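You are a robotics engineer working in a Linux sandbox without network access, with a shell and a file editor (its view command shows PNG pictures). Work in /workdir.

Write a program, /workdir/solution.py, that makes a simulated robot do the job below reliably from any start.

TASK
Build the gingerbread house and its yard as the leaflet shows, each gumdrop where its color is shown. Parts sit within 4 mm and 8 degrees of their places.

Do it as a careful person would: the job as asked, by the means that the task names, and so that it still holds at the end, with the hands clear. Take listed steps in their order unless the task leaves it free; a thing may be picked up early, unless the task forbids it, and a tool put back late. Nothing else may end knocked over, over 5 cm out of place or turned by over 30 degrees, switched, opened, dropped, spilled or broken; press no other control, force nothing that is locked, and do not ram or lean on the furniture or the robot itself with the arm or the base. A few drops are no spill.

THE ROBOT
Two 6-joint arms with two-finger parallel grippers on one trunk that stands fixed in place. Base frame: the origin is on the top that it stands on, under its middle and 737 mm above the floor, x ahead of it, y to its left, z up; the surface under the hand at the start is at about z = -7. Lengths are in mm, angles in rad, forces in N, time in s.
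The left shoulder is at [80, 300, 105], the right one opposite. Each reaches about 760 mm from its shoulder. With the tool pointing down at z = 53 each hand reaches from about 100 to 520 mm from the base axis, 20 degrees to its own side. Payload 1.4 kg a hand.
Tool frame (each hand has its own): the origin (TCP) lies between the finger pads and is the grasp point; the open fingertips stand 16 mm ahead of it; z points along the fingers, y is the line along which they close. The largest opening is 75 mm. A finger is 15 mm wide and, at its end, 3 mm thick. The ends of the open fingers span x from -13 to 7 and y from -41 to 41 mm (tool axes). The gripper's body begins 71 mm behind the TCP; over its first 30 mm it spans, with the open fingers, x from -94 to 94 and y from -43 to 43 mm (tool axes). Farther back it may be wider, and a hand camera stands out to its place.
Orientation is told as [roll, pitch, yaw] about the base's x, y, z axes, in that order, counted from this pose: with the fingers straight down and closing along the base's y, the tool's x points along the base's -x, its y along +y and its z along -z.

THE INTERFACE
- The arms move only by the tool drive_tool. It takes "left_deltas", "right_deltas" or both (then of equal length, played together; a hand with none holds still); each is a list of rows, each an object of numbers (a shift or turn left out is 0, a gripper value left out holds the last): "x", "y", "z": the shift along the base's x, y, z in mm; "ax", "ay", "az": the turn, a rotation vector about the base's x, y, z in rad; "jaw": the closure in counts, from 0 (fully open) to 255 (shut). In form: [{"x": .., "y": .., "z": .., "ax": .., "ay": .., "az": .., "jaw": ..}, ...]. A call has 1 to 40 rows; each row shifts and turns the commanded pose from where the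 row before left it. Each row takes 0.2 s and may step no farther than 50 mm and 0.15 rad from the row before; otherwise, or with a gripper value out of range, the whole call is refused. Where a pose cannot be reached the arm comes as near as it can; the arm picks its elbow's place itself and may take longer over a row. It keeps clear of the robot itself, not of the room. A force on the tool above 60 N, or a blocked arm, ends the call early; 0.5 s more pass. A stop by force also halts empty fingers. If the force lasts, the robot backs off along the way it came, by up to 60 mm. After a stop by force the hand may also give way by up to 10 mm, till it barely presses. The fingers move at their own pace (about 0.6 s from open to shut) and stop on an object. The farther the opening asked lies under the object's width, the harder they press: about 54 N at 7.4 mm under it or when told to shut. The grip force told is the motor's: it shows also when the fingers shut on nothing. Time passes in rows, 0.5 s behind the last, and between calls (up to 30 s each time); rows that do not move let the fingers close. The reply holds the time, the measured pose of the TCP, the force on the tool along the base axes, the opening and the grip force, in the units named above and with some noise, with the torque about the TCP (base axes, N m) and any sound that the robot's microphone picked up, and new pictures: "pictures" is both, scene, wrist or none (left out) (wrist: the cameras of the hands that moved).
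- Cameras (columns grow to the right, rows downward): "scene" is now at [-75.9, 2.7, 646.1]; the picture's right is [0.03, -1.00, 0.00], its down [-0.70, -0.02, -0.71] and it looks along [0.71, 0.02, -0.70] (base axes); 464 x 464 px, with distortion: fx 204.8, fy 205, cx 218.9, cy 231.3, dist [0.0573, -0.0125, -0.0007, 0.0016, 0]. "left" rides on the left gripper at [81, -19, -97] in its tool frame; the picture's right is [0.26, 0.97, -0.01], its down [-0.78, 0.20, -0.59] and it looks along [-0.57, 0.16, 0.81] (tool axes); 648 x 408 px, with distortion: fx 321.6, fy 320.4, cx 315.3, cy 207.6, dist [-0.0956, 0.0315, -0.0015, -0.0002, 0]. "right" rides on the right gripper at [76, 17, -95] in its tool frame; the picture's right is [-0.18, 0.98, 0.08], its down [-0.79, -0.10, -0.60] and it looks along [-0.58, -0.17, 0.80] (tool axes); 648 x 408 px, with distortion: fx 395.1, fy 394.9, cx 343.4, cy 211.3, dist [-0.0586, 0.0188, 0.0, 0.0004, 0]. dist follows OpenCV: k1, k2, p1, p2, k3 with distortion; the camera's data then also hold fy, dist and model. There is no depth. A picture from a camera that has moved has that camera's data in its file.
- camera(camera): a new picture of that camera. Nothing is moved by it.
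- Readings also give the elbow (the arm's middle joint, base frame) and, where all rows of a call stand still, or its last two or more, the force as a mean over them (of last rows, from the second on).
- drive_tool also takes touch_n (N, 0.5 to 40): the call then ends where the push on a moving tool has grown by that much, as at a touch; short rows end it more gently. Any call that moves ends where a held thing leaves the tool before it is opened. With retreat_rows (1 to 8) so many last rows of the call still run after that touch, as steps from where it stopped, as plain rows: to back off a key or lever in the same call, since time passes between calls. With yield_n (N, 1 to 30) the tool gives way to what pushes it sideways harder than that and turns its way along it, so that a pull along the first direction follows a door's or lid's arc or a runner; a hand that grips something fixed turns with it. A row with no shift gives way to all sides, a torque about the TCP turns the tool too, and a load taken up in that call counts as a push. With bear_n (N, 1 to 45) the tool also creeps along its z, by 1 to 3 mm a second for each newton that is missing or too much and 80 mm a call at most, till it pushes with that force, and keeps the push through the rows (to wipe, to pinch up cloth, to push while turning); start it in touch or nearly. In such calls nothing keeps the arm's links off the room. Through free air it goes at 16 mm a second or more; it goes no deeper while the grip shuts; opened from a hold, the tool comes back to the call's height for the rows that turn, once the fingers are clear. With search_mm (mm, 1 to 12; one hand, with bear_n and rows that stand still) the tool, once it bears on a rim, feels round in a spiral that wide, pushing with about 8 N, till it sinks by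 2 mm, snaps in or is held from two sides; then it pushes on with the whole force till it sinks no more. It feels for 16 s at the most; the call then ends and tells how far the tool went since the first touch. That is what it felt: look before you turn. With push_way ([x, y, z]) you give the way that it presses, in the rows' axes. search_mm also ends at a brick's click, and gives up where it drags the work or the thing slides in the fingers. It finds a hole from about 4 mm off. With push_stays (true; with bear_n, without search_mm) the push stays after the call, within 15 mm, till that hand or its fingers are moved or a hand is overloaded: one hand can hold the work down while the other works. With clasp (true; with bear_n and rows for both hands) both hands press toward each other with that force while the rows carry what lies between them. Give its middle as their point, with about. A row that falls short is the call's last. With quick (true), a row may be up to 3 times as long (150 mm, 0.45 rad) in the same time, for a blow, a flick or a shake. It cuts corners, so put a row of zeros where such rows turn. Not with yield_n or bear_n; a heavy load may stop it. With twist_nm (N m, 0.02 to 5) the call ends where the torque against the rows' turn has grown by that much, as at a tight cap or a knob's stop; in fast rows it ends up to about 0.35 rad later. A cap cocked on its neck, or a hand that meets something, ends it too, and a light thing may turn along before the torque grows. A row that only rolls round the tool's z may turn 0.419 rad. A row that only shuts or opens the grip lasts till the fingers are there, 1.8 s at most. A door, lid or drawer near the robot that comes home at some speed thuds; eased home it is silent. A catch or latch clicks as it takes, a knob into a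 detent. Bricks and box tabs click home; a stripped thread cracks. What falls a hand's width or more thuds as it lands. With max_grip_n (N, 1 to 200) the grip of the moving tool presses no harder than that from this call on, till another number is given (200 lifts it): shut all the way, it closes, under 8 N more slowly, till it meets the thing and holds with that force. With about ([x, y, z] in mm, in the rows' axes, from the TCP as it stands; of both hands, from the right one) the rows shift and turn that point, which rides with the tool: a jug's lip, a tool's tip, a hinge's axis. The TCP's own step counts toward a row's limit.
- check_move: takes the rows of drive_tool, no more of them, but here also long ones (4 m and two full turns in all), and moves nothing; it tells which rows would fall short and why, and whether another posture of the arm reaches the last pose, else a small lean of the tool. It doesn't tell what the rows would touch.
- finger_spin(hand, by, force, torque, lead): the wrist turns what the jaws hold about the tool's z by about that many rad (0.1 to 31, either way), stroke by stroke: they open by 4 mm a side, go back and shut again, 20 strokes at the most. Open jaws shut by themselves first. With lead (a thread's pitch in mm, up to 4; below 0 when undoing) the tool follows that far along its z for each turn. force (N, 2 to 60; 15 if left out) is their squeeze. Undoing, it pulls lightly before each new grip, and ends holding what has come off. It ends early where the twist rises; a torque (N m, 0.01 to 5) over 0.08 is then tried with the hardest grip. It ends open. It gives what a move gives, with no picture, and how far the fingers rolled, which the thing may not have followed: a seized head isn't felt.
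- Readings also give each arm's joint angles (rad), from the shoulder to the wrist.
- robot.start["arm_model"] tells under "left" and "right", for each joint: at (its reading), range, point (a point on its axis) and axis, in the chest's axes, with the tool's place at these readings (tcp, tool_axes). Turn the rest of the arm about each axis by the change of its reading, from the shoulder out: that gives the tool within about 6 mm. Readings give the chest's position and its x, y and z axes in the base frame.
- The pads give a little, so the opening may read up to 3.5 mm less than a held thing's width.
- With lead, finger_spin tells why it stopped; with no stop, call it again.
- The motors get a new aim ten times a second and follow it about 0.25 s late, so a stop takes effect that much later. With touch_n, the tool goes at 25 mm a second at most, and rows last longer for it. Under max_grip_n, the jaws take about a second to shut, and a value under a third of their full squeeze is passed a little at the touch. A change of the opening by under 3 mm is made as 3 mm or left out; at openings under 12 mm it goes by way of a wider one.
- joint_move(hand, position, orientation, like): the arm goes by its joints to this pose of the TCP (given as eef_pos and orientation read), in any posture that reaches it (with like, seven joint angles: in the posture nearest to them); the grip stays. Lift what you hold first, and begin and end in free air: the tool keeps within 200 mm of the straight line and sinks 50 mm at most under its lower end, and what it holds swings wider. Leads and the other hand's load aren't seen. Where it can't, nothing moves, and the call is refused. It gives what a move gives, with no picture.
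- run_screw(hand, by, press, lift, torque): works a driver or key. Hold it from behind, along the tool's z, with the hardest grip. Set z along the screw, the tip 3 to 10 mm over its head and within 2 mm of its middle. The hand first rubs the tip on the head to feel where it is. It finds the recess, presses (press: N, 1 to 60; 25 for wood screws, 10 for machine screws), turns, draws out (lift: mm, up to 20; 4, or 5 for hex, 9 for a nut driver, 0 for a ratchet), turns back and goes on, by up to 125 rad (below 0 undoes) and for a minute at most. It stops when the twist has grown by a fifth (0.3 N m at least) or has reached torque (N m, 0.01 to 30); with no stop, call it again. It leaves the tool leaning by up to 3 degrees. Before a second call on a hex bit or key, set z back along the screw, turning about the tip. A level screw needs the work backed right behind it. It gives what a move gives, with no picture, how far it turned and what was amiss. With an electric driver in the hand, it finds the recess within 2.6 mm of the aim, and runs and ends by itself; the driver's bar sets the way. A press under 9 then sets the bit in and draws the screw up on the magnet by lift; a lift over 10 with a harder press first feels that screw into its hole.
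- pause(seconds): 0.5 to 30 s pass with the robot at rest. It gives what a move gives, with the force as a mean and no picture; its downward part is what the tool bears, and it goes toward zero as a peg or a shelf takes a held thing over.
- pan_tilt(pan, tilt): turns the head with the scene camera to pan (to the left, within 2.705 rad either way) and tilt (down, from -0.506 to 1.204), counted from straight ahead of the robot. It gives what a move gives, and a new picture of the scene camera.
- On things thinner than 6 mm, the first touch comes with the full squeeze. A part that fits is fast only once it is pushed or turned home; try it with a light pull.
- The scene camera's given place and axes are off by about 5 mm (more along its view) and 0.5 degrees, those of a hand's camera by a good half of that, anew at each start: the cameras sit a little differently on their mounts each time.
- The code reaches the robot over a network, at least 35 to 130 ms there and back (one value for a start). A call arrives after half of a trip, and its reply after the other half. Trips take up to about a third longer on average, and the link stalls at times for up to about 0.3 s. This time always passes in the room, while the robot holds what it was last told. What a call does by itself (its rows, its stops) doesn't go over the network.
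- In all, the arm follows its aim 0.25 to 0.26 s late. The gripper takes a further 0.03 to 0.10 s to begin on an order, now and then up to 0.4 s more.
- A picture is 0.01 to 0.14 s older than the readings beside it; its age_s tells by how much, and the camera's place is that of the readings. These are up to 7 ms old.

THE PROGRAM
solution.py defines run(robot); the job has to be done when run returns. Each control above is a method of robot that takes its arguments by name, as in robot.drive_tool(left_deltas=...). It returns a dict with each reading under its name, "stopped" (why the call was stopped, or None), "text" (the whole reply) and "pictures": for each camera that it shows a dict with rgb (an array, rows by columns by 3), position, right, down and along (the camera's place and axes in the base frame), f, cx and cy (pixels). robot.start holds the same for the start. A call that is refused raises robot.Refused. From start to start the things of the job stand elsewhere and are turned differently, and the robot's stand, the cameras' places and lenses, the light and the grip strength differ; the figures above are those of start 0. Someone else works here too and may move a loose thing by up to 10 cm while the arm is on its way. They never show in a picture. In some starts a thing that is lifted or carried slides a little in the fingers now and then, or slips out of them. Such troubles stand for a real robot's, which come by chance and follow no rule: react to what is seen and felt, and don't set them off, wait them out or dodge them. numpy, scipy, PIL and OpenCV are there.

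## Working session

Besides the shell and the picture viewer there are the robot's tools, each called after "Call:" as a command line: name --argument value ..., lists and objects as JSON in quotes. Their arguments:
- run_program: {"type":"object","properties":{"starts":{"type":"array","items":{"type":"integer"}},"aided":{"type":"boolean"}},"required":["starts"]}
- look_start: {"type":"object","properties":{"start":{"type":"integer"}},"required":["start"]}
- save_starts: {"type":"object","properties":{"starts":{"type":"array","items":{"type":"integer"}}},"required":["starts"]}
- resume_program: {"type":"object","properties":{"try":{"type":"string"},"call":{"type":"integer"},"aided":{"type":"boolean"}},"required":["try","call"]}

Start 0 reads:
time: 0.0
left_eef_pos: [396.6, 296.7, 112.9]
left_orientation: [-0.004, 0.025, -0.002]
left_wrist_force: [0.7, -0.1, 0.1]
left_ft_torque: [0.05, -0.01, 0.01]
left_opening: 75.0
left_grip_force: 0.1
left_joint angles: [0.007, 0.449, 0.0, 1.325, 1.393, 1.567, 0.007]
left_elbow: [194.1, 299.1, 342.9]
right_eef_pos: [397.8, -297.3, 120.0]
right_orientation: [0.003, 0.031, 0.0]
right_wrist_force: [-0.1, 0.2, 0.3]
right_ft_torque: [-0.04, 0.0, -0.01]
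right_opening: 75.0
right_grip_force: 0.1
right_joint angles: [0.005, 0.463, 0.0, 1.279, 1.429, 1.567, 0.007]
right_elbow: [197.9, -298.9, 341.0]
chest position: [0.1, -0.0, 104.9]
chest axes: [[1.0, 0.0, 0.0], [0.0, 1.0, 0.0], [0.0, 0.0, 1.0]]
head pan, tilt: [0.031, 0.778]
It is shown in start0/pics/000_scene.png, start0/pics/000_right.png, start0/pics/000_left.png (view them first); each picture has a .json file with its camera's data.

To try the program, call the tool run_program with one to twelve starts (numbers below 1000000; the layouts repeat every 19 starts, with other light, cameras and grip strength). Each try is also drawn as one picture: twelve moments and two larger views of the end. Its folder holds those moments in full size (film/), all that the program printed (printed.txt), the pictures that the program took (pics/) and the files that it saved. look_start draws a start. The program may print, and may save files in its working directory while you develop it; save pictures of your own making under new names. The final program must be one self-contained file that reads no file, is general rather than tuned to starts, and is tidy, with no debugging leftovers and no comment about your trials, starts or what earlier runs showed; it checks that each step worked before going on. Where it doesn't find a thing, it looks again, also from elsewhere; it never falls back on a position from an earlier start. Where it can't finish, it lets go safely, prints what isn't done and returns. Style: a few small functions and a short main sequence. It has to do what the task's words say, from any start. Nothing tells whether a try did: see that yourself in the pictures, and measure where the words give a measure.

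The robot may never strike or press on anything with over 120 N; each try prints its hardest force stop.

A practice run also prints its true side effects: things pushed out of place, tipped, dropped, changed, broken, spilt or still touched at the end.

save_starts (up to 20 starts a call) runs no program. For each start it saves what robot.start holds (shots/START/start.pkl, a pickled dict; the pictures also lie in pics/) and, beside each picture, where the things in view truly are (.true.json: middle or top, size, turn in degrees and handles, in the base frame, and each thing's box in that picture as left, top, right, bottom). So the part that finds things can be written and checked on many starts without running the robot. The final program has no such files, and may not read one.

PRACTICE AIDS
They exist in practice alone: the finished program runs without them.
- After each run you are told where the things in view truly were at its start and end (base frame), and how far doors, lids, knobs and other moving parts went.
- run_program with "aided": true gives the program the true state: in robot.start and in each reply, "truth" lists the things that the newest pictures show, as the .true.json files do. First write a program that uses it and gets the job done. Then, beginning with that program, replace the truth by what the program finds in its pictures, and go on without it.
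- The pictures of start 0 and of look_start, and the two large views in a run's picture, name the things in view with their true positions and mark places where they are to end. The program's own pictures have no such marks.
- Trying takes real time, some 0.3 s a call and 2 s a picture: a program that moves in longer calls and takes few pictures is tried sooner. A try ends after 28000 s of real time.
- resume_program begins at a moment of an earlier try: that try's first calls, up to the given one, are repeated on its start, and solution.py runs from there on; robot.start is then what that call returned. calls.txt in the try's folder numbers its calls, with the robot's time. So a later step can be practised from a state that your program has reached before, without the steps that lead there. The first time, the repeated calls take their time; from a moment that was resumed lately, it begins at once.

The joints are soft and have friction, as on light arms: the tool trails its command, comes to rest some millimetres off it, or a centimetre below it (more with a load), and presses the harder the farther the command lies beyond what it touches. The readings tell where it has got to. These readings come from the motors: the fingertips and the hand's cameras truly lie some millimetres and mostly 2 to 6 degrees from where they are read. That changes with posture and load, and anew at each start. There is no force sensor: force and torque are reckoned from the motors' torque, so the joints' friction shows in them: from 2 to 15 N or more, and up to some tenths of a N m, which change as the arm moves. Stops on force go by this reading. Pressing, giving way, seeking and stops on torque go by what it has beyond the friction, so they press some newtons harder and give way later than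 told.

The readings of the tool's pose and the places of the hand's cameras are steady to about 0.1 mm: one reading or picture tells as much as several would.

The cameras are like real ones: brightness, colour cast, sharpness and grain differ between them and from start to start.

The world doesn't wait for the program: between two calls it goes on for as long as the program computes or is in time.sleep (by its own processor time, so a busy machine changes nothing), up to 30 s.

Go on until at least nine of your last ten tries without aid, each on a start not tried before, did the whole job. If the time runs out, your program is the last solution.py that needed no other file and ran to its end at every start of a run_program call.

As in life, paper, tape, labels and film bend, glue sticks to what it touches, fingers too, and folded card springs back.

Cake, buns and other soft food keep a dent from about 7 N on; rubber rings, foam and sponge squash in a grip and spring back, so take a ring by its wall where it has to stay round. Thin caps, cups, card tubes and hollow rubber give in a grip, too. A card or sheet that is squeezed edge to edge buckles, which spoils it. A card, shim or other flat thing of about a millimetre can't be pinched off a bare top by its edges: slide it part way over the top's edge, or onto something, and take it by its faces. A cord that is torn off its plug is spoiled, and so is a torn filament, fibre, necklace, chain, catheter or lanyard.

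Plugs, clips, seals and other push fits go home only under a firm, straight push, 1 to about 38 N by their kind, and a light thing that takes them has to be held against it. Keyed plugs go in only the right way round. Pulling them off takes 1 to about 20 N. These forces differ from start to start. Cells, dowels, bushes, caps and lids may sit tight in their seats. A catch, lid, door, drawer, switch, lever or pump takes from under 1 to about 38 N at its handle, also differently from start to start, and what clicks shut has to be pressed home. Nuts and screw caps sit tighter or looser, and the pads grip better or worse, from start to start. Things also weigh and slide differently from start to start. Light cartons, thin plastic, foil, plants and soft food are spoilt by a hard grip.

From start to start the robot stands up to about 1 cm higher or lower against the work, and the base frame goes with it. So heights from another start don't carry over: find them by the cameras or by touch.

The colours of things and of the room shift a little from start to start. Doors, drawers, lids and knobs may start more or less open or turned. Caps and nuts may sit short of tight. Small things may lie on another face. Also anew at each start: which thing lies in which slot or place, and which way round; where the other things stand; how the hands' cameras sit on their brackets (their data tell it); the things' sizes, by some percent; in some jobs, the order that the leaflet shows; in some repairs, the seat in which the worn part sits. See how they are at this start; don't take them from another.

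```bash
cd /workdir; ls -laR . | head -50; cat start0/pics/*.json; nproc; python3 -c "import cv2, scipy, numpy; print(cv2.__version__, scipy.__version__, numpy.__version__)"
```

```text
.:
total 16
drwxr-xr-x  4 agent agent 4096 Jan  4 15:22 .
drwxr-xr-x 22 root  root  4096 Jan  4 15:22 ..
drwxr-xr-x  2 agent agent 4096 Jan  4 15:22 pics
drwxr-xr-x  3 agent agent 4096 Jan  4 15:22 start0

./pics:
total 8
drwxr-xr-x 2 agent agent 4096 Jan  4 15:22 .
drwxr-xr-x 4 agent agent 4096 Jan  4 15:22 ..

./start0:
total 12
drwxr-xr-x 3 agent agent 4096 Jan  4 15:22 .
drwxr-xr-x 4 agent agent 4096 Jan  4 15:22 ..
drwxr-xr-x 2 agent agent 4096 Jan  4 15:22 pics

./start0/pics:
total 1040
drwxr-xr-x 2 agent agent   4096 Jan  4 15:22 .
drwxr-xr-x 3 agent agent   4096 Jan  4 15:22 ..
-rw-r--r-- 1 agent agent    273 Jan  1  1970 000_left.json
-rw-r--r-- 1 agent agent 347211 Jan  1  1970 000_left.png
-rw-r--r-- 1 agent agent    272 Jan  1  1970 000_right.json
-rw-r--r-- 1 agent agent 368567 Jan  1  1970 000_right.png
-rw-r--r-- 1 agent agent    272 Jan  1  1970 000_scene.json
-rw-r--r-- 1 agent agent 325221 Jan  1  1970 000_scene.png
{"position": [319.1, 278.6, 211.7], "right": [-0.2547, 0.967, 0.0101], "down": [0.7946, 0.2035, 0.572], "along": [0.5511, 0.1537, -0.8202], "f": 321.6, "cx": 315.3, "cy": 207.6, "fy": 320.4, "dist": [-0.0956, 0.0315, -0.0015, -0.0002, 0], "model": "radial", "age_s": 0.038}{"position": [325.2, -280.6, 218.1], "right": [0.1807, 0.9801, -0.0811], "down": [0.8121, -0.1022, 0.5746], "along": [0.555, -0.1698, -0.8144], "f": 395.1, "cx": 343.4, "cy": 211.3, "fy": 394.9, "dist": [-0.0586, 0.0188, 0.0, 0.0004, 0], "model": "radial", "age_s": 0.019}{"position": [-75.9, 2.7, 646.1], "right": [0.0319, -0.9995, 0.0], "down": [-0.7017, -0.0224, -0.7121], "along": [0.7117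, 0.0227, -0.7021], "f": 204.8, "cx": 218.9, "cy": 231.3, "fy": 205.0, "dist": [0.0573, -0.0125, -0.0007, 0.0016, 0], "model": "radial", "age_s": 0.027}2
4.12.0 1.16.1 2.3.5
```

View /workdir/start0/pics/000_scene.png

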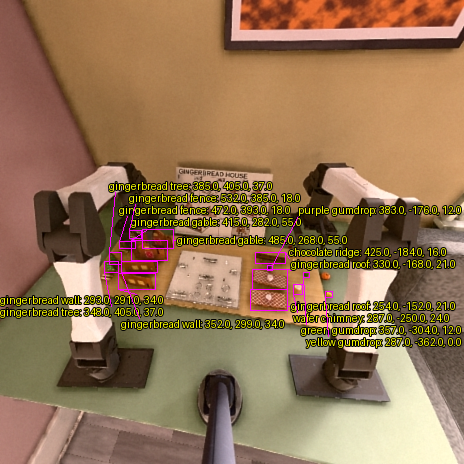

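View /workdir/start0/pics/000_right.png

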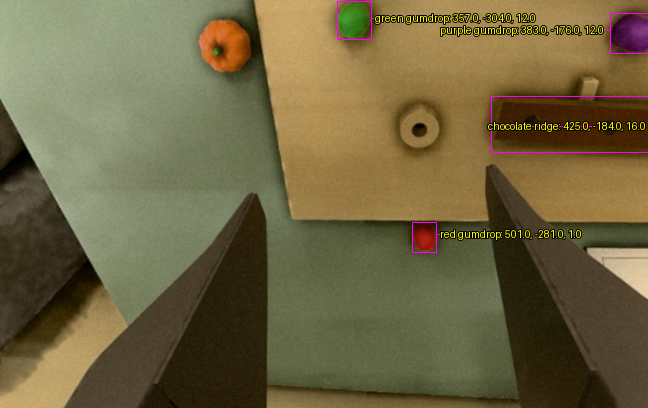

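View /workdir/start0/pics/000_left.png

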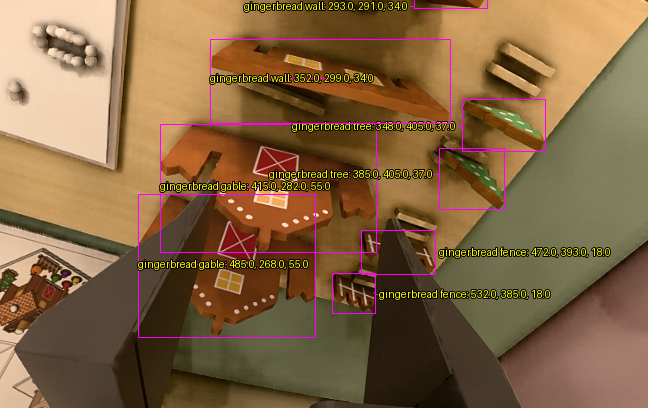

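Call:
save_starts --starts '[0,1,2,3,4,5,6,7,8,9,10,11,12,13,14,15,16,17,18]'

```text
shots/0: start.pkl, pics/000_scene.true.json, pics/000_right.true.json, pics/000_left.true.json
shots/1: start.pkl, pics/000_scene.true.json, pics/000_right.true.json, pics/000_left.true.json
shots/2: start.pkl, pics/000_scene.true.json, pics/000_right.true.json, pics/000_left.true.json
shots/3: start.pkl, pics/000_scene.true.json, pics/000_right.true.json, pics/000_left.true.json
shots/4: start.pkl, pics/000_scene.true.json, pics/000_right.true.json, pics/000_left.true.json
shots/5: start.pkl, pics/000_scene.true.json, pics/000_right.true.json, pics/000_left.true.json
shots/6: start.pkl, pics/000_scene.true.json, pics/000_right.true.json, pics/000_left.true.json
shots/7: start.pkl, pics/000_scene.true.json, pics/000_right.true.json, pics/000_left.true.json
shots/8: start.pkl, pics/000_scene.true.json, pics/000_right.true.json, pics/000_left.true.json
shots/9: start.pkl, pics/000_scene.true.json, pics/000_right.true.json, pics/000_left.true.json
shots/10: start.pkl, pics/000_scene.true.json, pics/000_right.true.json, pics/000_left.true.json
shots/11: start.pkl, pics/000_scene.true.json, pics/000_right.true.json, pics/000_left.true.json
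shots/12: start.pkl, pics/000_scene.true.json, pics/000_right.true.json, pics/000_left.true.json
shots/13: start.pkl, pics/000_scene.true.json, pics/000_right.true.json, pics/000_left.true.json
shots/14: start.pkl, pics/000_scene.true.json, pics/000_right.true.json, pics/000_left.true.json
shots/15: start.pkl, pics/000_scene.true.json, pics/000_right.true.json, pics/000_left.true.json
shots/16: start.pkl, pics/000_scene.true.json, pics/000_right.true.json, pics/000_left.true.json
shots/17: start.pkl, pics/000_scene.true.json, pics/000_right.true.json, pics/000_left.true.json
shots/18: start.pkl, pics/000_scene.true.json, pics/000_right.true.json, pics/000_left.true.json
```

Call:
look_start --start 1

```text
time: 0.0
left_eef_pos: [397.0, 296.3, 113.5]
left_orientation: [-0.005, 0.022, -0.002]
left_wrist_force: [0.1, 0.5, 1.0]
left_ft_torque: [0.0, 0.02, -0.04]
left_opening: 75.1
left_grip_force: 0.1
left_joint angles: [0.007, 0.449, 0.0, 1.323, 1.393, 1.566, 0.005]
left_elbow: [193.9, 298.9, 342.9]
right_eef_pos: [397.3, -297.0, 120.5]
right_orientation: [0.003, 0.033, 0.0]
right_wrist_force: [0.5, -0.5, 0.5]
right_ft_torque: [0.0, 0.03, 0.01]
right_opening: 75.1
right_grip_force: 0.1
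right_joint angles: [0.007, 0.463, 0.0, 1.278, 1.435, 1.567, 0.007]
right_elbow: [198.0, -298.8, 341.1]
chest position: [0.1, -0.0, 105.0]
chest axes: [[1.0, 0.0, 0.0], [0.0, 1.0, 0.0], [0.0, 0.0, 1.0]]
head pan, tilt: [0.07, 0.958]
pictures: runs/002_start1/pics/000_scene.png, runs/002_start1/pics/000_right.png, runs/002_start1/pics/000_left.png
```

```bash
cd /workdir; ls shots/0 shots/0/pics; cat shots/0/pics/000_scene.true.json; echo; cat shots/0/pics/000_left.true.json; echo;  cat shots/0/pics/000_right.true.json; python3 -c "
import pickle
d=pickle.load(open('shots/0/start.pkl','rb'))
for k,v in d.items():
    if k=='pictures':
        for c,p in v.items(): print(c,{a:(b if a!='rgb' else b.shape) for a,b in p.items()})
    else: print(k,v)
"
```

```text
shots/0:
pics
start.pkl

shots/0/pics:
000_left.json
000_left.png
000_left.true.json
000_right.json
000_right.png
000_right.true.json
000_scene.json
000_scene.png
000_scene.true.json
{"time_s": 0.0, "things": [{"name": "gingerbread gable", "centre": [415.0, 282.0, 55.0], "size": [122.0, 6.0, 103.0], "yaw": 89.0, "tilt": 0, "foot_top_z": [4.0, 106.0], "box": [131, 240, 167, 260]}, {"name": "gingerbread wall", "centre": [293.0, 291.0, 34.0], "size": [111.0, 6.0, 61.0], "yaw": 81.0, "tilt": 0, "foot_top_z": [4.0, 65.0], "box": [118, 273, 155, 289]}, {"name": "gingerbread fence", "centre": [472.0, 393.0, 18.0], "size": [61.0, 6.0, 30.0], "yaw": 87.0, "tilt": 0, "foot_top_z": [4.0, 33.0], "box": [119, 241, 135, 248]}, {"name": "gingerbread tree", "centre": [348.0, 405.0, 37.0], "size": [41.0, 6.0, 67.0], "yaw": 93.0, "tilt": 0, "foot_top_z": [4.0, 70.0], "box": [104, 261, 118, 272]}, {"name": "gingerbread roof", "centre": [254.0, -152.0, 21.0], "size": [115.0, 52.0, 18.0], "yaw": 83.0, "tilt": 0, "foot_top_z": [12.0, 30.0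], "box": [250, 289, 287, 310]}, {"name": "gingerbread gable", "centre": [485.0, 268.0, 55.0], "size": [122.0, 6.0, 103.0], "yaw": 80.0, "tilt": 0, "foot_top_z": [4.0, 106.0], "box": [142, 229, 173, 248]}, {"name": "gingerbread wall", "centre": [352.0, 299.0, 34.0], "size": [111.0, 6.0, 61.0], "yaw": 92.0, "tilt": 0, "foot_top_z": [4.0, 65.0], "box": [121, 261, 157, 272]}, {"name": "gingerbread fence", "centre": [532.0, 385.0, 18.0], "size": [61.0, 6.0, 30.0], "yaw": 75.0, "tilt": 0, "foot_top_z": [4.0, 33.0], "box": [129, 230, 141, 238]}, {"name": "gingerbread tree", "centre": [385.0, 405.0, 37.0], "size": [41.0, 6.0, 67.0], "yaw": 83.0, "tilt": 0, "foot_top_z": [4.0, 70.0], "box": [109, 252, 121, 264]}, {"name": "gingerbread roof", "centre": [330.0, -168.0, 21.0], "size": [115.0, 52.0, 18.0], "yaw": -104.0, "tilt": 0, "foot_top_z": [12.0, 30.0], "box": [252, 269, 287, 289]}, {"name": "chocolate ridge", "centre": [425.0, -184.0, 16.0], "size": [111.0, 20.0, 8.0], "yaw": 79.0, "tilt": 0, "foot_top_z": [12.0, 20.0], "box": [255, 252, 285, 263]}, {"name": "wafer chimney", "centre": [287.0, -250.0, 24.0], "size": [19.0, 19.0, 40.0], "yaw": -72.0, "tilt": 0, "foot_top_z": [4.0, 43.0], "box": [293, 284, 302, 294]}, {"name": "red gumdrop", "centre": [501.0, -281.0, 1.0], "size": [16.0, 16.0, 18.0], "yaw": -177.0, "tilt": 0, "foot_top_z": [-7.0, 10.0]}, {"name": "green gumdrop", "centre": [357.0, -304.0, 12.0], "size": [16.0, 16.0, 18.0], "yaw": 151.0, "tilt": 0, "foot_top_z": [4.0, 21.0], "box": [303, 272, 309, 277]}, {"name": "yellow gumdrop", "centre": [287.0, -362.0, 0.0], "size": [16.0, 16.0, 18.0], "yaw": -25.0, "tilt": 92, "foot_top_z": [-10.0, 10.0], "box": [325, 291, 332, 297]}, {"name": "purple gumdrop", "centre": [383.0, -176.0, 12.0], "size": [16.0, 16.0, 18.0], "yaw":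 52.0, "tilt": 0, "foot_top_z": [4.0, 21.0], "box": [267, 265, 272, 270]}]}
{"time_s": 0.0, "things": [{"name": "gingerbread gable", "centre": [415.0, 282.0, 55.0], "size": [122.0, 6.0, 103.0], "yaw": 89.0, "tilt": 0, "foot_top_z": [4.0, 106.0], "box": [160, 124, 376, 252]}, {"name": "gingerbread wall", "centre": [293.0, 291.0, 34.0], "size": [111.0, 6.0, 61.0], "yaw": 81.0, "tilt": 0, "foot_top_z": [4.0, 65.0], "box": [414, -11, 487, 8]}, {"name": "gingerbread fence", "centre": [472.0, 393.0, 18.0], "size": [61.0, 6.0, 30.0], "yaw": 87.0, "tilt": 0, "foot_top_z": [4.0, 33.0], "box": [361, 230, 435, 274]}, {"name": "gingerbread tree", "centre": [348.0, 405.0, 37.0], "size": [41.0, 6.0, 67.0], "yaw": 93.0, "tilt": 0, "foot_top_z": [4.0, 70.0], "box": [462, 99, 545, 151]}, {"name": "gingerbread roof", "centre": [254.0, -152.0, 21.0], "size": [115.0, 52.0, 18.0], "yaw": 83.0, "tilt": 0, "foot_top_z": [12.0, 30.0]}, {"name": "gingerbread gable", "centre": [485.0, 268.0, 55.0], "size": [122.0, 6.0, 103.0], "yaw": 80.0, "tilt": 0, "foot_top_z": [4.0, 106.0], "box": [138, 194, 315, 337]}, {"name": "gingerbread wall", "centre": [352.0, 299.0, 34.0], "size": [111.0, 6.0, 61.0], "yaw": 92.0, "tilt": 0, "foot_top_z": [4.0, 65.0], "box": [210, 39, 450, 123]}, {"name": "gingerbread fence", "centre": [532.0, 385.0, 18.0], "size": [61.0, 6.0, 30.0], "yaw": 75.0, "tilt": 0, "foot_top_z": [4.0, 33.0], "box": [332, 273, 375, 313]}, {"name": "gingerbread tree", "centre": [385.0, 405.0, 37.0], "size": [41.0, 6.0, 67.0], "yaw": 83.0, "tilt": 0, "foot_top_z": [4.0, 70.0], "box": [439, 148, 504, 209]}, {"name": "gingerbread roof", "centre": [330.0, -168.0, 21.0], "size": [115.0, 52.0, 18.0], "yaw": -104.0, "tilt": 0, "foot_top_z": [12.0, 30.0]}, {"name": "chocolate ridge", "centre": [425.0, -184.0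, 16.0], "size": [111.0, 20.0, 8.0], "yaw": 79.0, "tilt": 0, "foot_top_z": [12.0, 20.0]}, {"name": "wafer chimney", "centre": [287.0, -250.0, 24.0], "size": [19.0, 19.0, 40.0], "yaw": -72.0, "tilt": 0, "foot_top_z": [4.0, 43.0]}, {"name": "red gumdrop", "centre": [501.0, -281.0, 1.0], "size": [16.0, 16.0, 18.0], "yaw": -177.0, "tilt": 0, "foot_top_z": [-7.0, 10.0]}, {"name": "green gumdrop", "centre": [357.0, -304.0, 12.0], "size": [16.0, 16.0, 18.0], "yaw": 151.0, "tilt": 0, "foot_top_z": [4.0, 21.0]}, {"name": "yellow gumdrop", "centre": [287.0, -362.0, 0.0], "size": [16.0, 16.0, 18.0], "yaw": -25.0, "tilt": 92, "foot_top_z": [-10.0, 10.0]}, {"name": "purple gumdrop", "centre": [383.0, -176.0, 12.0], "size": [16.0, 16.0, 18.0], "yaw": 52.0, "tilt": 0, "foot_top_z": [4.0, 21.0]}]}
{"time_s": 0.0, "things": [{"name": "gingerbread gable", "centre": [415.0, 282.0, 55.0], "size": [122.0, 6.0, 103.0], "yaw": 89.0, "tilt": 0, "foot_top_z": [4.0, 106.0]}, {"name": "gingerbread wall", "centre": [293.0, 291.0, 34.0], "size": [111.0, 6.0, 61.0], "yaw": 81.0, "tilt": 0, "foot_top_z": [4.0, 65.0]}, {"name": "gingerbread fence", "centre": [472.0, 393.0, 18.0], "size": [61.0, 6.0, 30.0], "yaw": 87.0, "tilt": 0, "foot_top_z": [4.0, 33.0]}, {"name": "gingerbread tree", "centre": [348.0, 405.0, 37.0], "size": [41.0, 6.0, 67.0], "yaw": 93.0, "tilt": 0, "foot_top_z": [4.0, 70.0]}, {"name": "gingerbread roof", "centre": [254.0, -152.0, 21.0], "size": [115.0, 52.0, 18.0], "yaw": 83.0, "tilt": 0, "foot_top_z": [12.0, 30.0]}, {"name": "gingerbread gable", "centre": [485.0, 268.0, 55.0], "size": [122.0, 6.0, 103.0], "yaw": 80.0, "tilt": 0, "foot_top_z": [4.0, 106.0]}, {"name": "gingerbread wall", "centre": [352.0, 299.0, 34.0], "size": [111.0, 6.0, 61.0], "yaw": 92.0, "tilt": 0, "foot_top_z":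 [4.0, 65.0]}, {"name": "gingerbread fence", "centre": [532.0, 385.0, 18.0], "size": [61.0, 6.0, 30.0], "yaw": 75.0, "tilt": 0, "foot_top_z": [4.0, 33.0]}, {"name": "gingerbread tree", "centre": [385.0, 405.0, 37.0], "size": [41.0, 6.0, 67.0], "yaw": 83.0, "tilt": 0, "foot_top_z": [4.0, 70.0]}, {"name": "gingerbread roof", "centre": [330.0, -168.0, 21.0], "size": [115.0, 52.0, 18.0], "yaw": -104.0, "tilt": 0, "foot_top_z": [12.0, 30.0]}, {"name": "chocolate ridge", "centre": [425.0, -184.0, 16.0], "size": [111.0, 20.0, 8.0], "yaw": 79.0, "tilt": 0, "foot_top_z": [12.0, 20.0], "box": [491, 96, 693, 152]}, {"name": "wafer chimney", "centre": [287.0, -250.0, 24.0], "size": [19.0, 19.0, 40.0], "yaw": -72.0, "tilt": 0, "foot_top_z": [4.0, 43.0]}, {"name": "red gumdrop", "centre": [501.0, -281.0, 1.0], "size": [16.0, 16.0, 18.0], "yaw": -177.0, "tilt": 0, "foot_top_z": [-7.0, 10.0], "box": [412, 222, 436, 252]}, {"name": "green gumdrop", "centre": [357.0, -304.0, 12.0], "size": [16.0, 16.0, 18.0], "yaw": 151.0, "tilt": 0, "foot_top_z": [4.0, 21.0], "box": [337, 1, 371, 39]}, {"name": "yellow gumdrop", "centre": [287.0, -362.0, 0.0], "size": [16.0, 16.0, 18.0], "yaw": -25.0, "tilt": 92, "foot_top_z": [-10.0, 10.0]}, {"name": "purple gumdrop", "centre": [383.0, -176.0, 12.0], "size": [16.0, 16.0, 18.0], "yaw": 52.0, "tilt": 0, "foot_top_z": [4.0, 21.0], "box": [610, 13, 660, 53]}]}stopped None
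text time: 0.0
left_eef_pos: [396.6, 296.7, 112.9]
left_orientation: [-0.004, 0.025, -0.002]
left_wrist_force: [0.7, -0.1, 0.1]
left_ft_torque: [0.05, -0.01, 0.01]
left_opening: 75.0
left_grip_force: 0.1
left_joint angles: [0.007, 0.449, 0.0, 1.325, 1.393, 1.567, 0.007]
left_elbow: [194.1, 299.1, 342.9]
right_eef_pos: [397.8, -297.3, 120.0]
right_orientation: [0.003, 0.031, 0.0]
right_wrist_force: [-0.1, 0.2, 0.3]
right_ft_torque: [-0.04, 0.0, -0.01]
right_opening: 75.0
right_grip_force: 0.1
right_joint angles: [0.005, 0.463, 0.0, 1.279, 1.429, 1.567, 0.007]
right_elbow: [197.9, -298.9, 341.0]
chest position: [0.1, -0.0, 104.9]
chest axes: [[1.0, 0.0, 0.0], [0.0, 1.0, 0.0], [0.0, 0.0, 1.0]]
head pan, tilt: [0.031, 0.778]
time 0.0
left_eef_pos [396.6, 296.7, 112.9]
left_orientation [-0.004, 0.025, -0.002]
left_wrist_force [0.7, -0.1, 0.1]
left_ft_torque [0.05, -0.01, 0.01]
left_opening 75.0
left_grip_force 0.1
left_joint angles [0.007, 0.449, 0.0, 1.325, 1.393, 1.567, 0.007]
left_elbow [194.1, 299.1, 342.9]
right_eef_pos [397.8, -297.3, 120.0]
right_orientation [0.003, 0.031, 0.0]
right_wrist_force [-0.1, 0.2, 0.3]
right_ft_torque [-0.04, 0.0, -0.01]
right_opening 75.0
right_grip_force 0.1
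right_joint angles [0.005, 0.463, 0.0, 1.279, 1.429, 1.567, 0.007]
right_elbow [197.9, -298.9, 341.0]
chest position [0.1, -0.0, 104.9]
chest axes [[1.0, 0.0, 0.0], [0.0, 1.0, 0.0], [0.0, 0.0, 1.0]]
head pan, tilt [0.031, 0.778]
scene {'position': array([-75.9,   2.7, 646.1]), 'right': array([ 0.0319, -0.9995,  0.    ]), 'down': array([-0.7017, -0.0224, -0.7121]), 'along': array([ 0.7117,  0.0227, -0.7021]), 'f': 204.8, 'cx': 218.9, 'cy': 231.3, 'fy': 205.0, 'dist': array([ 0.0573, -0.0125, -0.0007,  0.0016,  0.    ]), 'model': 'radial', 'age_s': 0.027, 'rgb': (464, 464, 3)}
right {'position': array([ 325.2, -280.6,  218.1]), 'right': array([ 0.1807,  0.9801, -0.0811]), 'down': array([ 0.8121, -0.1022,  0.5746]), 'along': array([ 0.555 , -0.1698, -0.8144]), 'f': 395.1, 'cx': 343.4, 'cy': 211.3, 'fy': 394.9, 'dist': array([-0.0586,  0.0188,  0.    ,  0.0004,  0.    ]), 'model': 'radial', 'age_s': 0.019, 'rgb': (408, 648, 3)}
left {'position': array([319.1, 278.6, 211.7]), 'right': array([-0.2547,  0.967 ,  0.0101]), 'down': array([0.7946, 0.2035, 0.572 ]), 'along': array([ 0.5511,  0.1537, -0.8202]), 'f': 321.6, 'cx': 315.3, 'cy': 207.6, 'fy': 320.4, 'dist': array([-0.0956,  0.0315, -0.0015, -0.0002,  0.    ]), 'model': 'radial', 'age_s': 0.038, 'rgb': (408, 648, 3)}
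arm_model {'left': {'at': [0.00733, 0.44855, 0.0, 1.32523, 1.39207, 1.56731, 0.00611], 'range': [[-2.58309, 3.01942], [-1.53589, 2.05949], [0.0, 0.0], [0.03491, 3.05433], [-1.53589, 1.53589], [0.03491, 3.10669], [-2.05949, 2.05949]], 'point': [[60.0, 300.0, -40.9], [80.0, 299.8, 0.0], [80.0, 299.8, 0.0], [194.5, 299.0, 237.9], [446.6, 297.2, 247.3], [484.3, 296.9, 172.3], [443.9, 297.1, 138.0]], 'axis': [[0.0, 0.0, -1.0], [0.0073, 1.0, 0.0], [0.0, 0.0, 0.0], [0.0073, 1.0, 0.0], [0.0073, 1.0, 0.0], [0.9997, -0.0073, -0.0242], [0.0243, 0.0033, 0.9997]], 'slides': [False, False, False, False, False, False, False], 'tcp': [396.7, 296.7, 8.1], 'tool_axes': [[-0.9997, 0.0011, 0.0243], [0.001, 1.0, -0.0034], [-0.0243, -0.0033, -0.9997]]}, 'right': {'at': [0.00593, 0.46234, 0.0, 1.28002, 1.42995, 1.56731, 0.00628], 'range': [[-2.58309, 3.01942], [-1.53589, 2.05949], [0.0, 0.0], [0.03491, 3.05433], [-1.53589, 1.53589], [0.03491, 3.10669], [-2.05949, 2.05949]], 'point': [[60.0, -300.0, -40.9], [80.0, -299.9, 0.0], [80.0, -299.9, 0.0], [197.8, -299.2, 236.3], [449.4, -297.7, 253.6], [486.6, -297.5, 178.4], [446.0, -297.6, 144.4]], 'axis': [[0.0, 0.0, 1.0], [-0.0059, 1.0, 0.0], [0.0, 0.0, 0.0], [-0.0059, 1.0, 0.0], [-0.0059, 1.0, 0.0], [-0.9995, -0.0059, 0.0307], [-0.0307, 0.0033, -0.9995]], 'slides': [False, False, False, False, False, False, False], 'tcp': [398.0, -297.2, 14.8], 'tool_axes': [[-0.9995, 0.0003, 0.0307], [0.0004, 1.0, 0.0032], [-0.0307, 0.0033, -0.9995]]}}
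```

View /workdir/runs/002_start1/pics/000_scene.png

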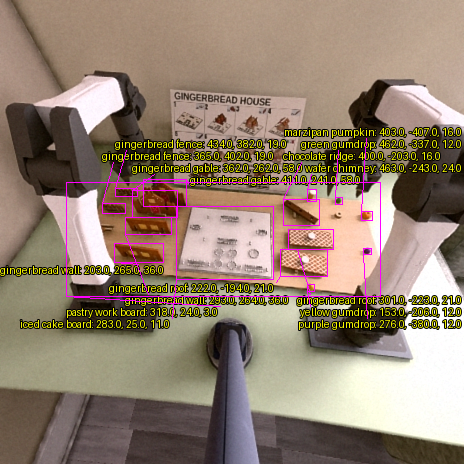

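```bash
cd /workdir; mkdir -p tmp; cat > tmp/tab.py <<'E'
import json,pickle,numpy as np,cv2
for s in range(19):
    d=pickle.load(open(f'shots/{s}/start.pkl','rb'))
    T={}
    for c in ['scene','left','right']:
        for t in json.load(open(f'shots/{s}/pics/000_{c}.true.json'))['things']:
            T[(t['name'],tuple(t['centre']))]=t
    print('== start',s,d['head pan, tilt'],[(c,p['rgb'].shape[:2],p['f']) for c,p in d['pictures'].items()])
    for k in sorted(T):
        t=T[k]; print('  ',t['name'],t['centre'],t['size'],t['yaw'],t['tilt'],t['foot_top_z'],{a:b for a,b in t.items() if a not in ('name','centre','size','yaw','tilt','foot_top_z','box')} or '')
E
python3 tmp/tab.py > tmp/tab.txt; head -110 tmp/tab.txt; grep == tmp/tab.txt
python3 -c "
import pickle,cv2,numpy as np
ims=[]
for s in range(6):
    d=pickle.load(open(f'shots/{s}/start.pkl','rb'))
    ims.append(cv2.resize(d['pictures']['scene']['rgb'][:,:,::-1],(640,640),interpolation=cv2.INTER_CUBIC))
cv2.imwrite('tmp/a.png',np.vstack([np.hstack(ims[:3]),np.hstack(ims[3:])]))
"
```

```text
== start 0 [0.031, 0.778] [('scene', (464, 464), 204.8), ('right', (408, 648), 395.1), ('left', (408, 648), 321.6)]
   chocolate ridge [425.0, -184.0, 16.0] [111.0, 20.0, 8.0] 79.0 0 [12.0, 20.0] 
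   gingerbread fence [472.0, 393.0, 18.0] [61.0, 6.0, 30.0] 87.0 0 [4.0, 33.0] 
   gingerbread fence [532.0, 385.0, 18.0] [61.0, 6.0, 30.0] 75.0 0 [4.0, 33.0] 
   gingerbread gable [415.0, 282.0, 55.0] [122.0, 6.0, 103.0] 89.0 0 [4.0, 106.0] 
   gingerbread gable [485.0, 268.0, 55.0] [122.0, 6.0, 103.0] 80.0 0 [4.0, 106.0] 
   gingerbread roof [254.0, -152.0, 21.0] [115.0, 52.0, 18.0] 83.0 0 [12.0, 30.0] 
   gingerbread roof [330.0, -168.0, 21.0] [115.0, 52.0, 18.0] -104.0 0 [12.0, 30.0] 
   gingerbread tree [348.0, 405.0, 37.0] [41.0, 6.0, 67.0] 93.0 0 [4.0, 70.0] 
   gingerbread tree [385.0, 405.0, 37.0] [41.0, 6.0, 67.0] 83.0 0 [4.0, 70.0] 
   gingerbread wall [293.0, 291.0, 34.0] [111.0, 6.0, 61.0] 81.0 0 [4.0, 65.0] 
   gingerbread wall [352.0, 299.0, 34.0] [111.0, 6.0, 61.0] 92.0 0 [4.0, 65.0] 
   green gumdrop [357.0, -304.0, 12.0] [16.0, 16.0, 18.0] 151.0 0 [4.0, 21.0] 
   purple gumdrop [383.0, -176.0, 12.0] [16.0, 16.0, 18.0] 52.0 0 [4.0, 21.0] 
   red gumdrop [501.0, -281.0, 1.0] [16.0, 16.0, 18.0] -177.0 0 [-7.0, 10.0] 
   wafer chimney [287.0, -250.0, 24.0] [19.0, 19.0, 40.0] -72.0 0 [4.0, 43.0] 
   yellow gumdrop [287.0, -362.0, 0.0] [16.0, 16.0, 18.0] -25.0 92 [-10.0, 10.0] 
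== start 1 [0.07, 0.958] [('scene', (464, 464), 235.3), ('right', (408, 648), 397.0), ('left', (408, 648), 387.3)]
   chocolate ridge [400.0, -203.0, 16.0] [119.0, 22.0, 9.0] -129.0 0 [12.0, 21.0] 
   gingerbread fence [365.0, 402.0, 19.0] [66.0, 6.0, 32.0] 87.0 0 [3.0, 35.0] 
   gingerbread fence [434.0, 382.0, 19.0] [66.0, 6.0, 32.0] 89.0 0 [3.0, 35.0] 
   gingerbread gable [362.0, 262.0, 58.0] [131.0, 6.0, 111.0] 89.0 0 [3.0, 113.0] 
   gingerbread gable [411.0, 241.0, 58.0] [131.0, 6.0, 111.0] 84.0 0 [3.0, 113.0] 
   gingerbread roof [222.0, -194.0, 21.0] [123.0, 56.0, 19.0] 82.0 0 [12.0, 31.0] 
   gingerbread roof [301.0, -223.0, 21.0] [123.0, 56.0, 19.0] 89.0 0 [12.0, 31.0] 
   gingerbread wall [203.0, 265.0, 36.0] [119.0, 6.0, 66.0] 86.0 0 [3.0, 69.0] 
   gingerbread wall [293.0, 264.0, 36.0] [119.0, 6.0, 66.0] 89.0 0 [3.0, 69.0] 
   green gumdrop [462.0, -337.0, 12.0] [17.0, 17.0, 19.0] 150.0 0 [3.0, 22.0] 
   iced cake board [283.0, 25.0, 11.0] [269.0, 229.0, 16.0] -91.0 0 [3.0, 19.0] 
   marzipan pumpkin [403.0, -407.0, 16.0] [29.0, 29.0, 27.0] 63.0 0 [3.0, 30.0] 
   pastry work board [318.0, 24.0, 3.0] [876.0, 329.0, 25.0] -91.0 0 [-9.0, 16.0] 
   purple gumdrop [276.0, -380.0, 12.0] [17.0, 17.0, 19.0] -44.0 0 [3.0, 22.0] 
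   wafer chimney [463.0, -243.0, 24.0] [21.0, 21.0, 43.0] -76.0 0 [3.0, 46.0] 
   yellow gumdrop [153.0, -206.0, 12.0] [17.0, 17.0, 19.0] 3.0 0 [3.0, 22.0] 
== start 2 [-0.03, 0.925] [('scene', (464, 464), 205.3), ('right', (408, 648), 349.6), ('left', (408, 648), 315.7)]
   chocolate ridge [454.0, -236.0, 19.0] [119.0, 22.0, 9.0] -87.0 0 [15.0, 24.0] 
   gingerbread fence [360.0, 370.0, 22.0] [65.0, 6.0, 32.0] 87.0 0 [6.0, 38.0] 
   gingerbread fence [438.0, 376.0, 22.0] [65.0, 6.0, 32.0] 93.0 0 [6.0, 38.0] 
   gingerbread gable [391.0, 214.0, 61.0] [131.0, 6.0, 110.0] 94.0 0 [6.0, 116.0] 
   gingerbread gable [444.0, 224.0, 61.0] [131.0, 6.0, 110.0] 98.0 0 [6.0, 116.0] 
   gingerbread roof [268.0, -263.0, 24.0] [123.0, 55.0, 19.0] 76.0 0 [15.0, 34.0] 
   gingerbread roof [367.0, -259.0, 24.0] [123.0, 55.0, 19.0] 99.0 0 [15.0, 34.0] 
   gingerbread tree [222.0, 358.0, 41.0] [44.0, 6.0, 71.0] 97.0 0 [6.0, 77.0] 
   gingerbread tree [291.0, 350.0, 41.0] [44.0, 6.0, 71.0] 75.0 0 [6.0, 77.0] 
   gingerbread wall [276.0, 208.0, 39.0] [119.0, 6.0, 65.0] 84.0 0 [6.0, 71.0] 
   gingerbread wall [320.0, 227.0, 39.0] [119.0, 6.0, 65.0] 93.0 0 [6.0, 71.0] 
   iced cake board [328.0, -10.0, 14.0] [267.0, 227.0, 16.0] -87.0 0 [6.0, 22.0] 
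   marzipan pumpkin [242.0, -338.0, 19.0] [29.0, 29.0, 27.0] 169.0 0 [6.0, 33.0] 
   purple gumdrop [504.0, -258.0, 15.0] [17.0, 17.0, 19.0] 19.0 0 [6.0, 25.0] 
   red gumdrop [493.0, -420.0, 15.0] [17.0, 17.0, 19.0] 36.0 0 [6.0, 25.0] 
   wafer chimney [481.0, -382.0, 27.0] [21.0, 21.0, 43.0] -117.0 0 [6.0, 48.0] 
== start 3 [-0.206, 0.946] [('scene', (464, 464), 223.6), ('right', (408, 648), 340.7), ('left', (408, 648), 312.2)]
   chocolate ridge [383.0, -327.0, 17.0] [119.0, 22.0, 9.0] 74.0 0 [13.0, 21.0] 
   gingerbread fence [407.0, 273.0, 20.0] [65.0, 6.0, 32.0] 86.0 0 [4.0, 35.0] 
   gingerbread fence [451.0, 272.0, 20.0] [65.0, 6.0, 32.0] 97.0 0 [4.0, 35.0] 
   gingerbread gable [369.0, 129.0, 59.0] [131.0, 6.0, 110.0] 74.0 0 [4.0, 114.0] 
   gingerbread gable [464.0, 121.0, 59.0] [131.0, 6.0, 110.0] 85.0 0 [4.0, 114.0] 
   gingerbread roof [219.0, -345.0, 22.0] [123.0, 56.0, 19.0] 84.0 0 [13.0, 31.0] 
   gingerbread roof [297.0, -351.0, 22.0] [123.0, 56.0, 19.0] 86.0 0 [13.0, 31.0] 
   gingerbread tree [250.0, 285.0, 39.0] [44.0, 6.0, 71.0] 99.0 0 [4.0, 75.0] 
   gingerbread tree [314.0, 253.0, 39.0] [44.0, 6.0, 71.0] 97.0 0 [4.0, 75.0] 
   gingerbread wall [257.0, 138.0, 36.0] [119.0, 6.0, 65.0] 85.0 0 [4.0, 69.0] 
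   gingerbread wall [326.0, 132.0, 36.0] [119.0, 6.0, 65.0] 85.0 0 [4.0, 69.0] 
   iced cake board [301.0, -104.0, 12.0] [268.0, 228.0, 16.0] -95.0 0 [4.0, 20.0] 
   pastry work board [336.0, -107.0, 4.0] [873.0, 327.0, 25.0] -95.0 0 [-8.0, 17.0] 
   purple gumdrop [420.0, -482.0, 13.0] [17.0, 17.0, 19.0] -32.0 0 [4.0, 22.0] 
   red gumdrop [158.0, -461.0, 13.0] [17.0, 17.0, 19.0] -49.0 0 [4.0, 22.0] 
   wafer chimney [161.0, -491.0, 25.0] [21.0, 21.0, 43.0] 3.0 0 [4.0, 46.0] 
== start 4 [0.012, 0.983] [('scene', (464, 464), 230.8), ('right', (408, 648), 361.0), ('left', (408, 648), 336.1)]
   chocolate ridge [391.0, -202.0, 14.0] [112.0, 21.0, 8.0] 79.0 0 [10.0, 18.0] 
   gingerbread fence [425.0, 357.0, 16.0] [62.0, 6.0, 30.0] 84.0 0 [1.0, 31.0] 
   gingerbread fence [475.0, 330.0, 16.0] [62.0, 6.0, 30.0] 88.0 0 [1.0, 31.0] 
   gingerbread gable [410.0, 227.0, 53.0] [123.0, 6.0, 104.0] 84.0 0 [1.0, 105.0] 
   gingerbread gable [454.0, 214.0, 53.0] [123.0, 6.0, 104.0] 84.0 0 [1.0, 105.0] 
   gingerbread roof [213.0, -199.0, 19.0] [116.0, 52.0, 18.0] -95.0 0 [10.0, 28.0] 
   gingerbread roof [321.0, -193.0, 19.0] [116.0, 52.0, 18.0] 84.0 0 [10.0, 28.0] 
   gingerbread tree [311.0, 376.0, 35.0] [41.0, 6.0, 67.0] 90.0 0 [1.0, 69.0] 
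   gingerbread tree [345.0, 363.0, 35.0] [41.0, 6.0, 67.0] 80.0 0 [1.0, 69.0] 
   gingerbread wall [293.0, 235.0, 32.0] [112.0, 6.0, 62.0] 85.0 0 [1.0, 63.0] 
   gingerbread wall [361.0, 226.0, 32.0] [112.0, 6.0, 62.0] 75.0 0 [1.0, 63.0] 
   green gumdrop [368.0, -426.0, -1.0] [16.0, 16.0, 18.0] -42.0 0 [-10.0, 8.0] 
   purple gumdrop [344.0, -376.0, 10.0] [16.0, 16.0, 18.0] -57.0 0 [1.0, 19.0] 
   red gumdrop [280.0, -388.0, 10.0] [16.0, 16.0, 18.0] 19.0 0 [1.0, 19.0] 
   wafer chimney [438.0, -91.0, 22.0] [20.0, 20.0, 40.0] -164.0 0 [1.0, 42.0] 
   yellow gumdrop [449.0, -202.0, 10.0] [16.0, 16.0, 18.0] 110.0 0 [1.0, 19.0] 
== start 5 [-0.052, 0.773] [('scene', (464, 464), 204.2), ('right', (408, 648), 363.4), ('left', (408, 648), 358.2)]
   chocolate ridge [478.0, -243.0, 23.0] [112.0, 21.0, 8.0] 87.0 0 [19.0, 27.0] 
   gingerbread fence [401.0, 345.0, 25.0] [62.0, 6.0, 30.0] 95.0 0 [10.0, 40.0] 
   gingerbread fence [453.0, 332.0, 25.0] [62.0, 6.0, 30.0] 98.0 0 [10.0, 40.0] 
   gingerbread gable [410.0, 200.0, 62.0] [123.0, 6.0, 104.0] 93.0 0 [10.0, 114.0] 
   gingerbread gable [462.0, 199.0, 62.0] [123.0, 6.0, 104.0] 96.0 0 [10.0, 114.0] 
   gingerbread roof [303.0, -260.0, 27.0] [116.0, 52.0, 18.0] -85.0 0 [19.0, 36.0] 
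   gingerbread roof [380.0, -262.0, 27.0] [116.0, 52.0, 18.0] 98.0 0 [19.0, 36.0] 
   gingerbread tree [294.0, 324.0, 44.0] [41.0, 6.0, 67.0] -99.0 0 [10.0, 77.0] 
   gingerbread tree [337.0, 327.0, 44.0] [41.0, 6.0, 67.0] 93.0 0 [10.0, 77.0] 
   gingerbread wall [279.0, 193.0, 41.0] [112.0, 6.0, 62.0] 93.0 0 [10.0, 72.0] 
   gingerbread wall [345.0, 196.0, 41.0] [112.0, 6.0, 62.0] 93.0 0 [10.0, 72.0] 
   iced cake board [352.0, -28.0, 18.0] [252.0, 215.0, 15.0] -87.0 0 [10.0, 25.0] 
   marzipan pumpkin [439.0, -344.0, 23.0] [27.0, 27.0, 25.0] -20.0 0 [10.0, 35.0] 
   purple gumdrop [501.0, -169.0, 19.0] [16.0, 16.0, 18.0] -57.0 0 [10.0, 28.0] 
   wafer chimney [511.0, -288.0, 30.0] [20.0, 20.0, 40.0] -120.0 0 [10.0, 50.0] 
   yellow gumdrop [541.0, -103.0, 19.0] [16.0, 16.0, 18.0] 178.0 0 [10.0, 28.0] 
== start 6 [-0.108, 1.072] [('scene', (464, 464), 228.6), ('right', (408, 648), 319.1), ('left', (408, 648), 388.1)]
   chocolate ridge [384.0, -253.0, 15.0] [115.0, 21.0, 9.0] 87.0 0 [11.0, 20.0] 
   gingerbread fence [328.0, 342.0, 18.0] [63.0, 6.0, 31.0] 89.0 0 [3.0, 33.0] 
   gingerbread fence [414.0, 342.0, 18.0] [63.0, 6.0, 31.0] 90.0 0 [3.0, 33.0] 
   gingerbread gable [333.0, 216.0, 56.0] [126.0, 6.0, 106.0] 90.0 0 [3.0, 109.0] 
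   gingerbread gable [433.0, 201.0, 56.0] [126.0, 6.0, 106.0] 96.0 0 [3.0, 109.0] 
   gingerbread roof [234.0, -250.0, 20.0] [119.0, 54.0, 18.0] 98.0 0 [11.0, 29.0] 
   gingerbread roof [319.0, -236.0, 20.0] [119.0, 54.0, 18.0] 98.0 0 [11.0, 29.0] 
== start 0 [0.031, 0.778] [('scene', (464, 464), 204.8), ('right', (408, 648), 395.1), ('left', (408, 648), 321.6)]
== start 1 [0.07, 0.958] [('scene', (464, 464), 235.3), ('right', (408, 648), 397.0), ('left', (408, 648), 387.3)]
== start 2 [-0.03, 0.925] [('scene', (464, 464), 205.3), ('right', (408, 648), 349.6), ('left', (408, 648), 315.7)]
== start 3 [-0.206, 0.946] [('scene', (464, 464), 223.6), ('right', (408, 648), 340.7), ('left', (408, 648), 312.2)]
== start 4 [0.012, 0.983] [('scene', (464, 464), 230.8), ('right', (408, 648), 361.0), ('left', (408, 648), 336.1)]
== start 5 [-0.052, 0.773] [('scene', (464, 464), 204.2), ('right', (408, 648), 363.4), ('left', (408, 648), 358.2)]
== start 6 [-0.108, 1.072] [('scene', (464, 464), 228.6), ('right', (408, 648), 319.1), ('left', (408, 648), 388.1)]
== start 7 [-0.04, 0.979] [('scene', (464, 464), 230.0), ('right', (408, 648), 324.0), ('left', (408, 648), 340.8)]
== start 8 [-0.061, 1.011] [('scene', (464, 464), 186.4), ('right', (408, 648), 330.0), ('left', (408, 648), 366.6)]
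== start 9 [0.035, 0.768] [('scene', (464, 464), 163.4), ('right', (408, 648), 361.6), ('left', (408, 648), 387.0)]
== start 10 [0.058, 1.061] [('scene', (464, 464), 203.1), ('right', (408, 648), 343.5), ('left', (408, 648), 345.7)]
== start 11 [0.12, 0.855] [('scene', (464, 464), 233.2), ('right', (408, 648), 353.0), ('left', (408, 648), 366.9)]
== start 12 [0.054, 0.993] [('scene', (464, 464), 239.8), ('right', (408, 648), 347.6), ('left', (408, 648), 372.9)]
== start 13 [-0.094, 0.951] [('scene', (464, 464), 188.5), ('right', (408, 648), 369.8), ('left', (408, 648), 383.2)]
== start 14 [-0.028, 0.909] [('scene', (464, 464), 190.6), ('right', (408, 648), 395.0), ('left', (408, 648), 318.5)]
== start 15 [-0.021, 0.99] [('scene', (464, 464), 232.0), ('right', (408, 648), 345.2), ('left', (408, 648), 310.7)]
== start 16 [-0.002, 0.913] [('scene', (464, 464), 204.9), ('right', (408, 648), 364.1), ('left', (408, 648), 324.6)]
== start 17 [-0.037, 1.0] [('scene', (464, 464), 236.0), ('right', (408, 648), 358.1), ('left', (408, 648), 386.7)]
== start 18 [-0.106, 0.733] [('scene', (464, 464), 190.4), ('right', (408, 648), 383.8), ('left', (408, 648), 387.3)]
```

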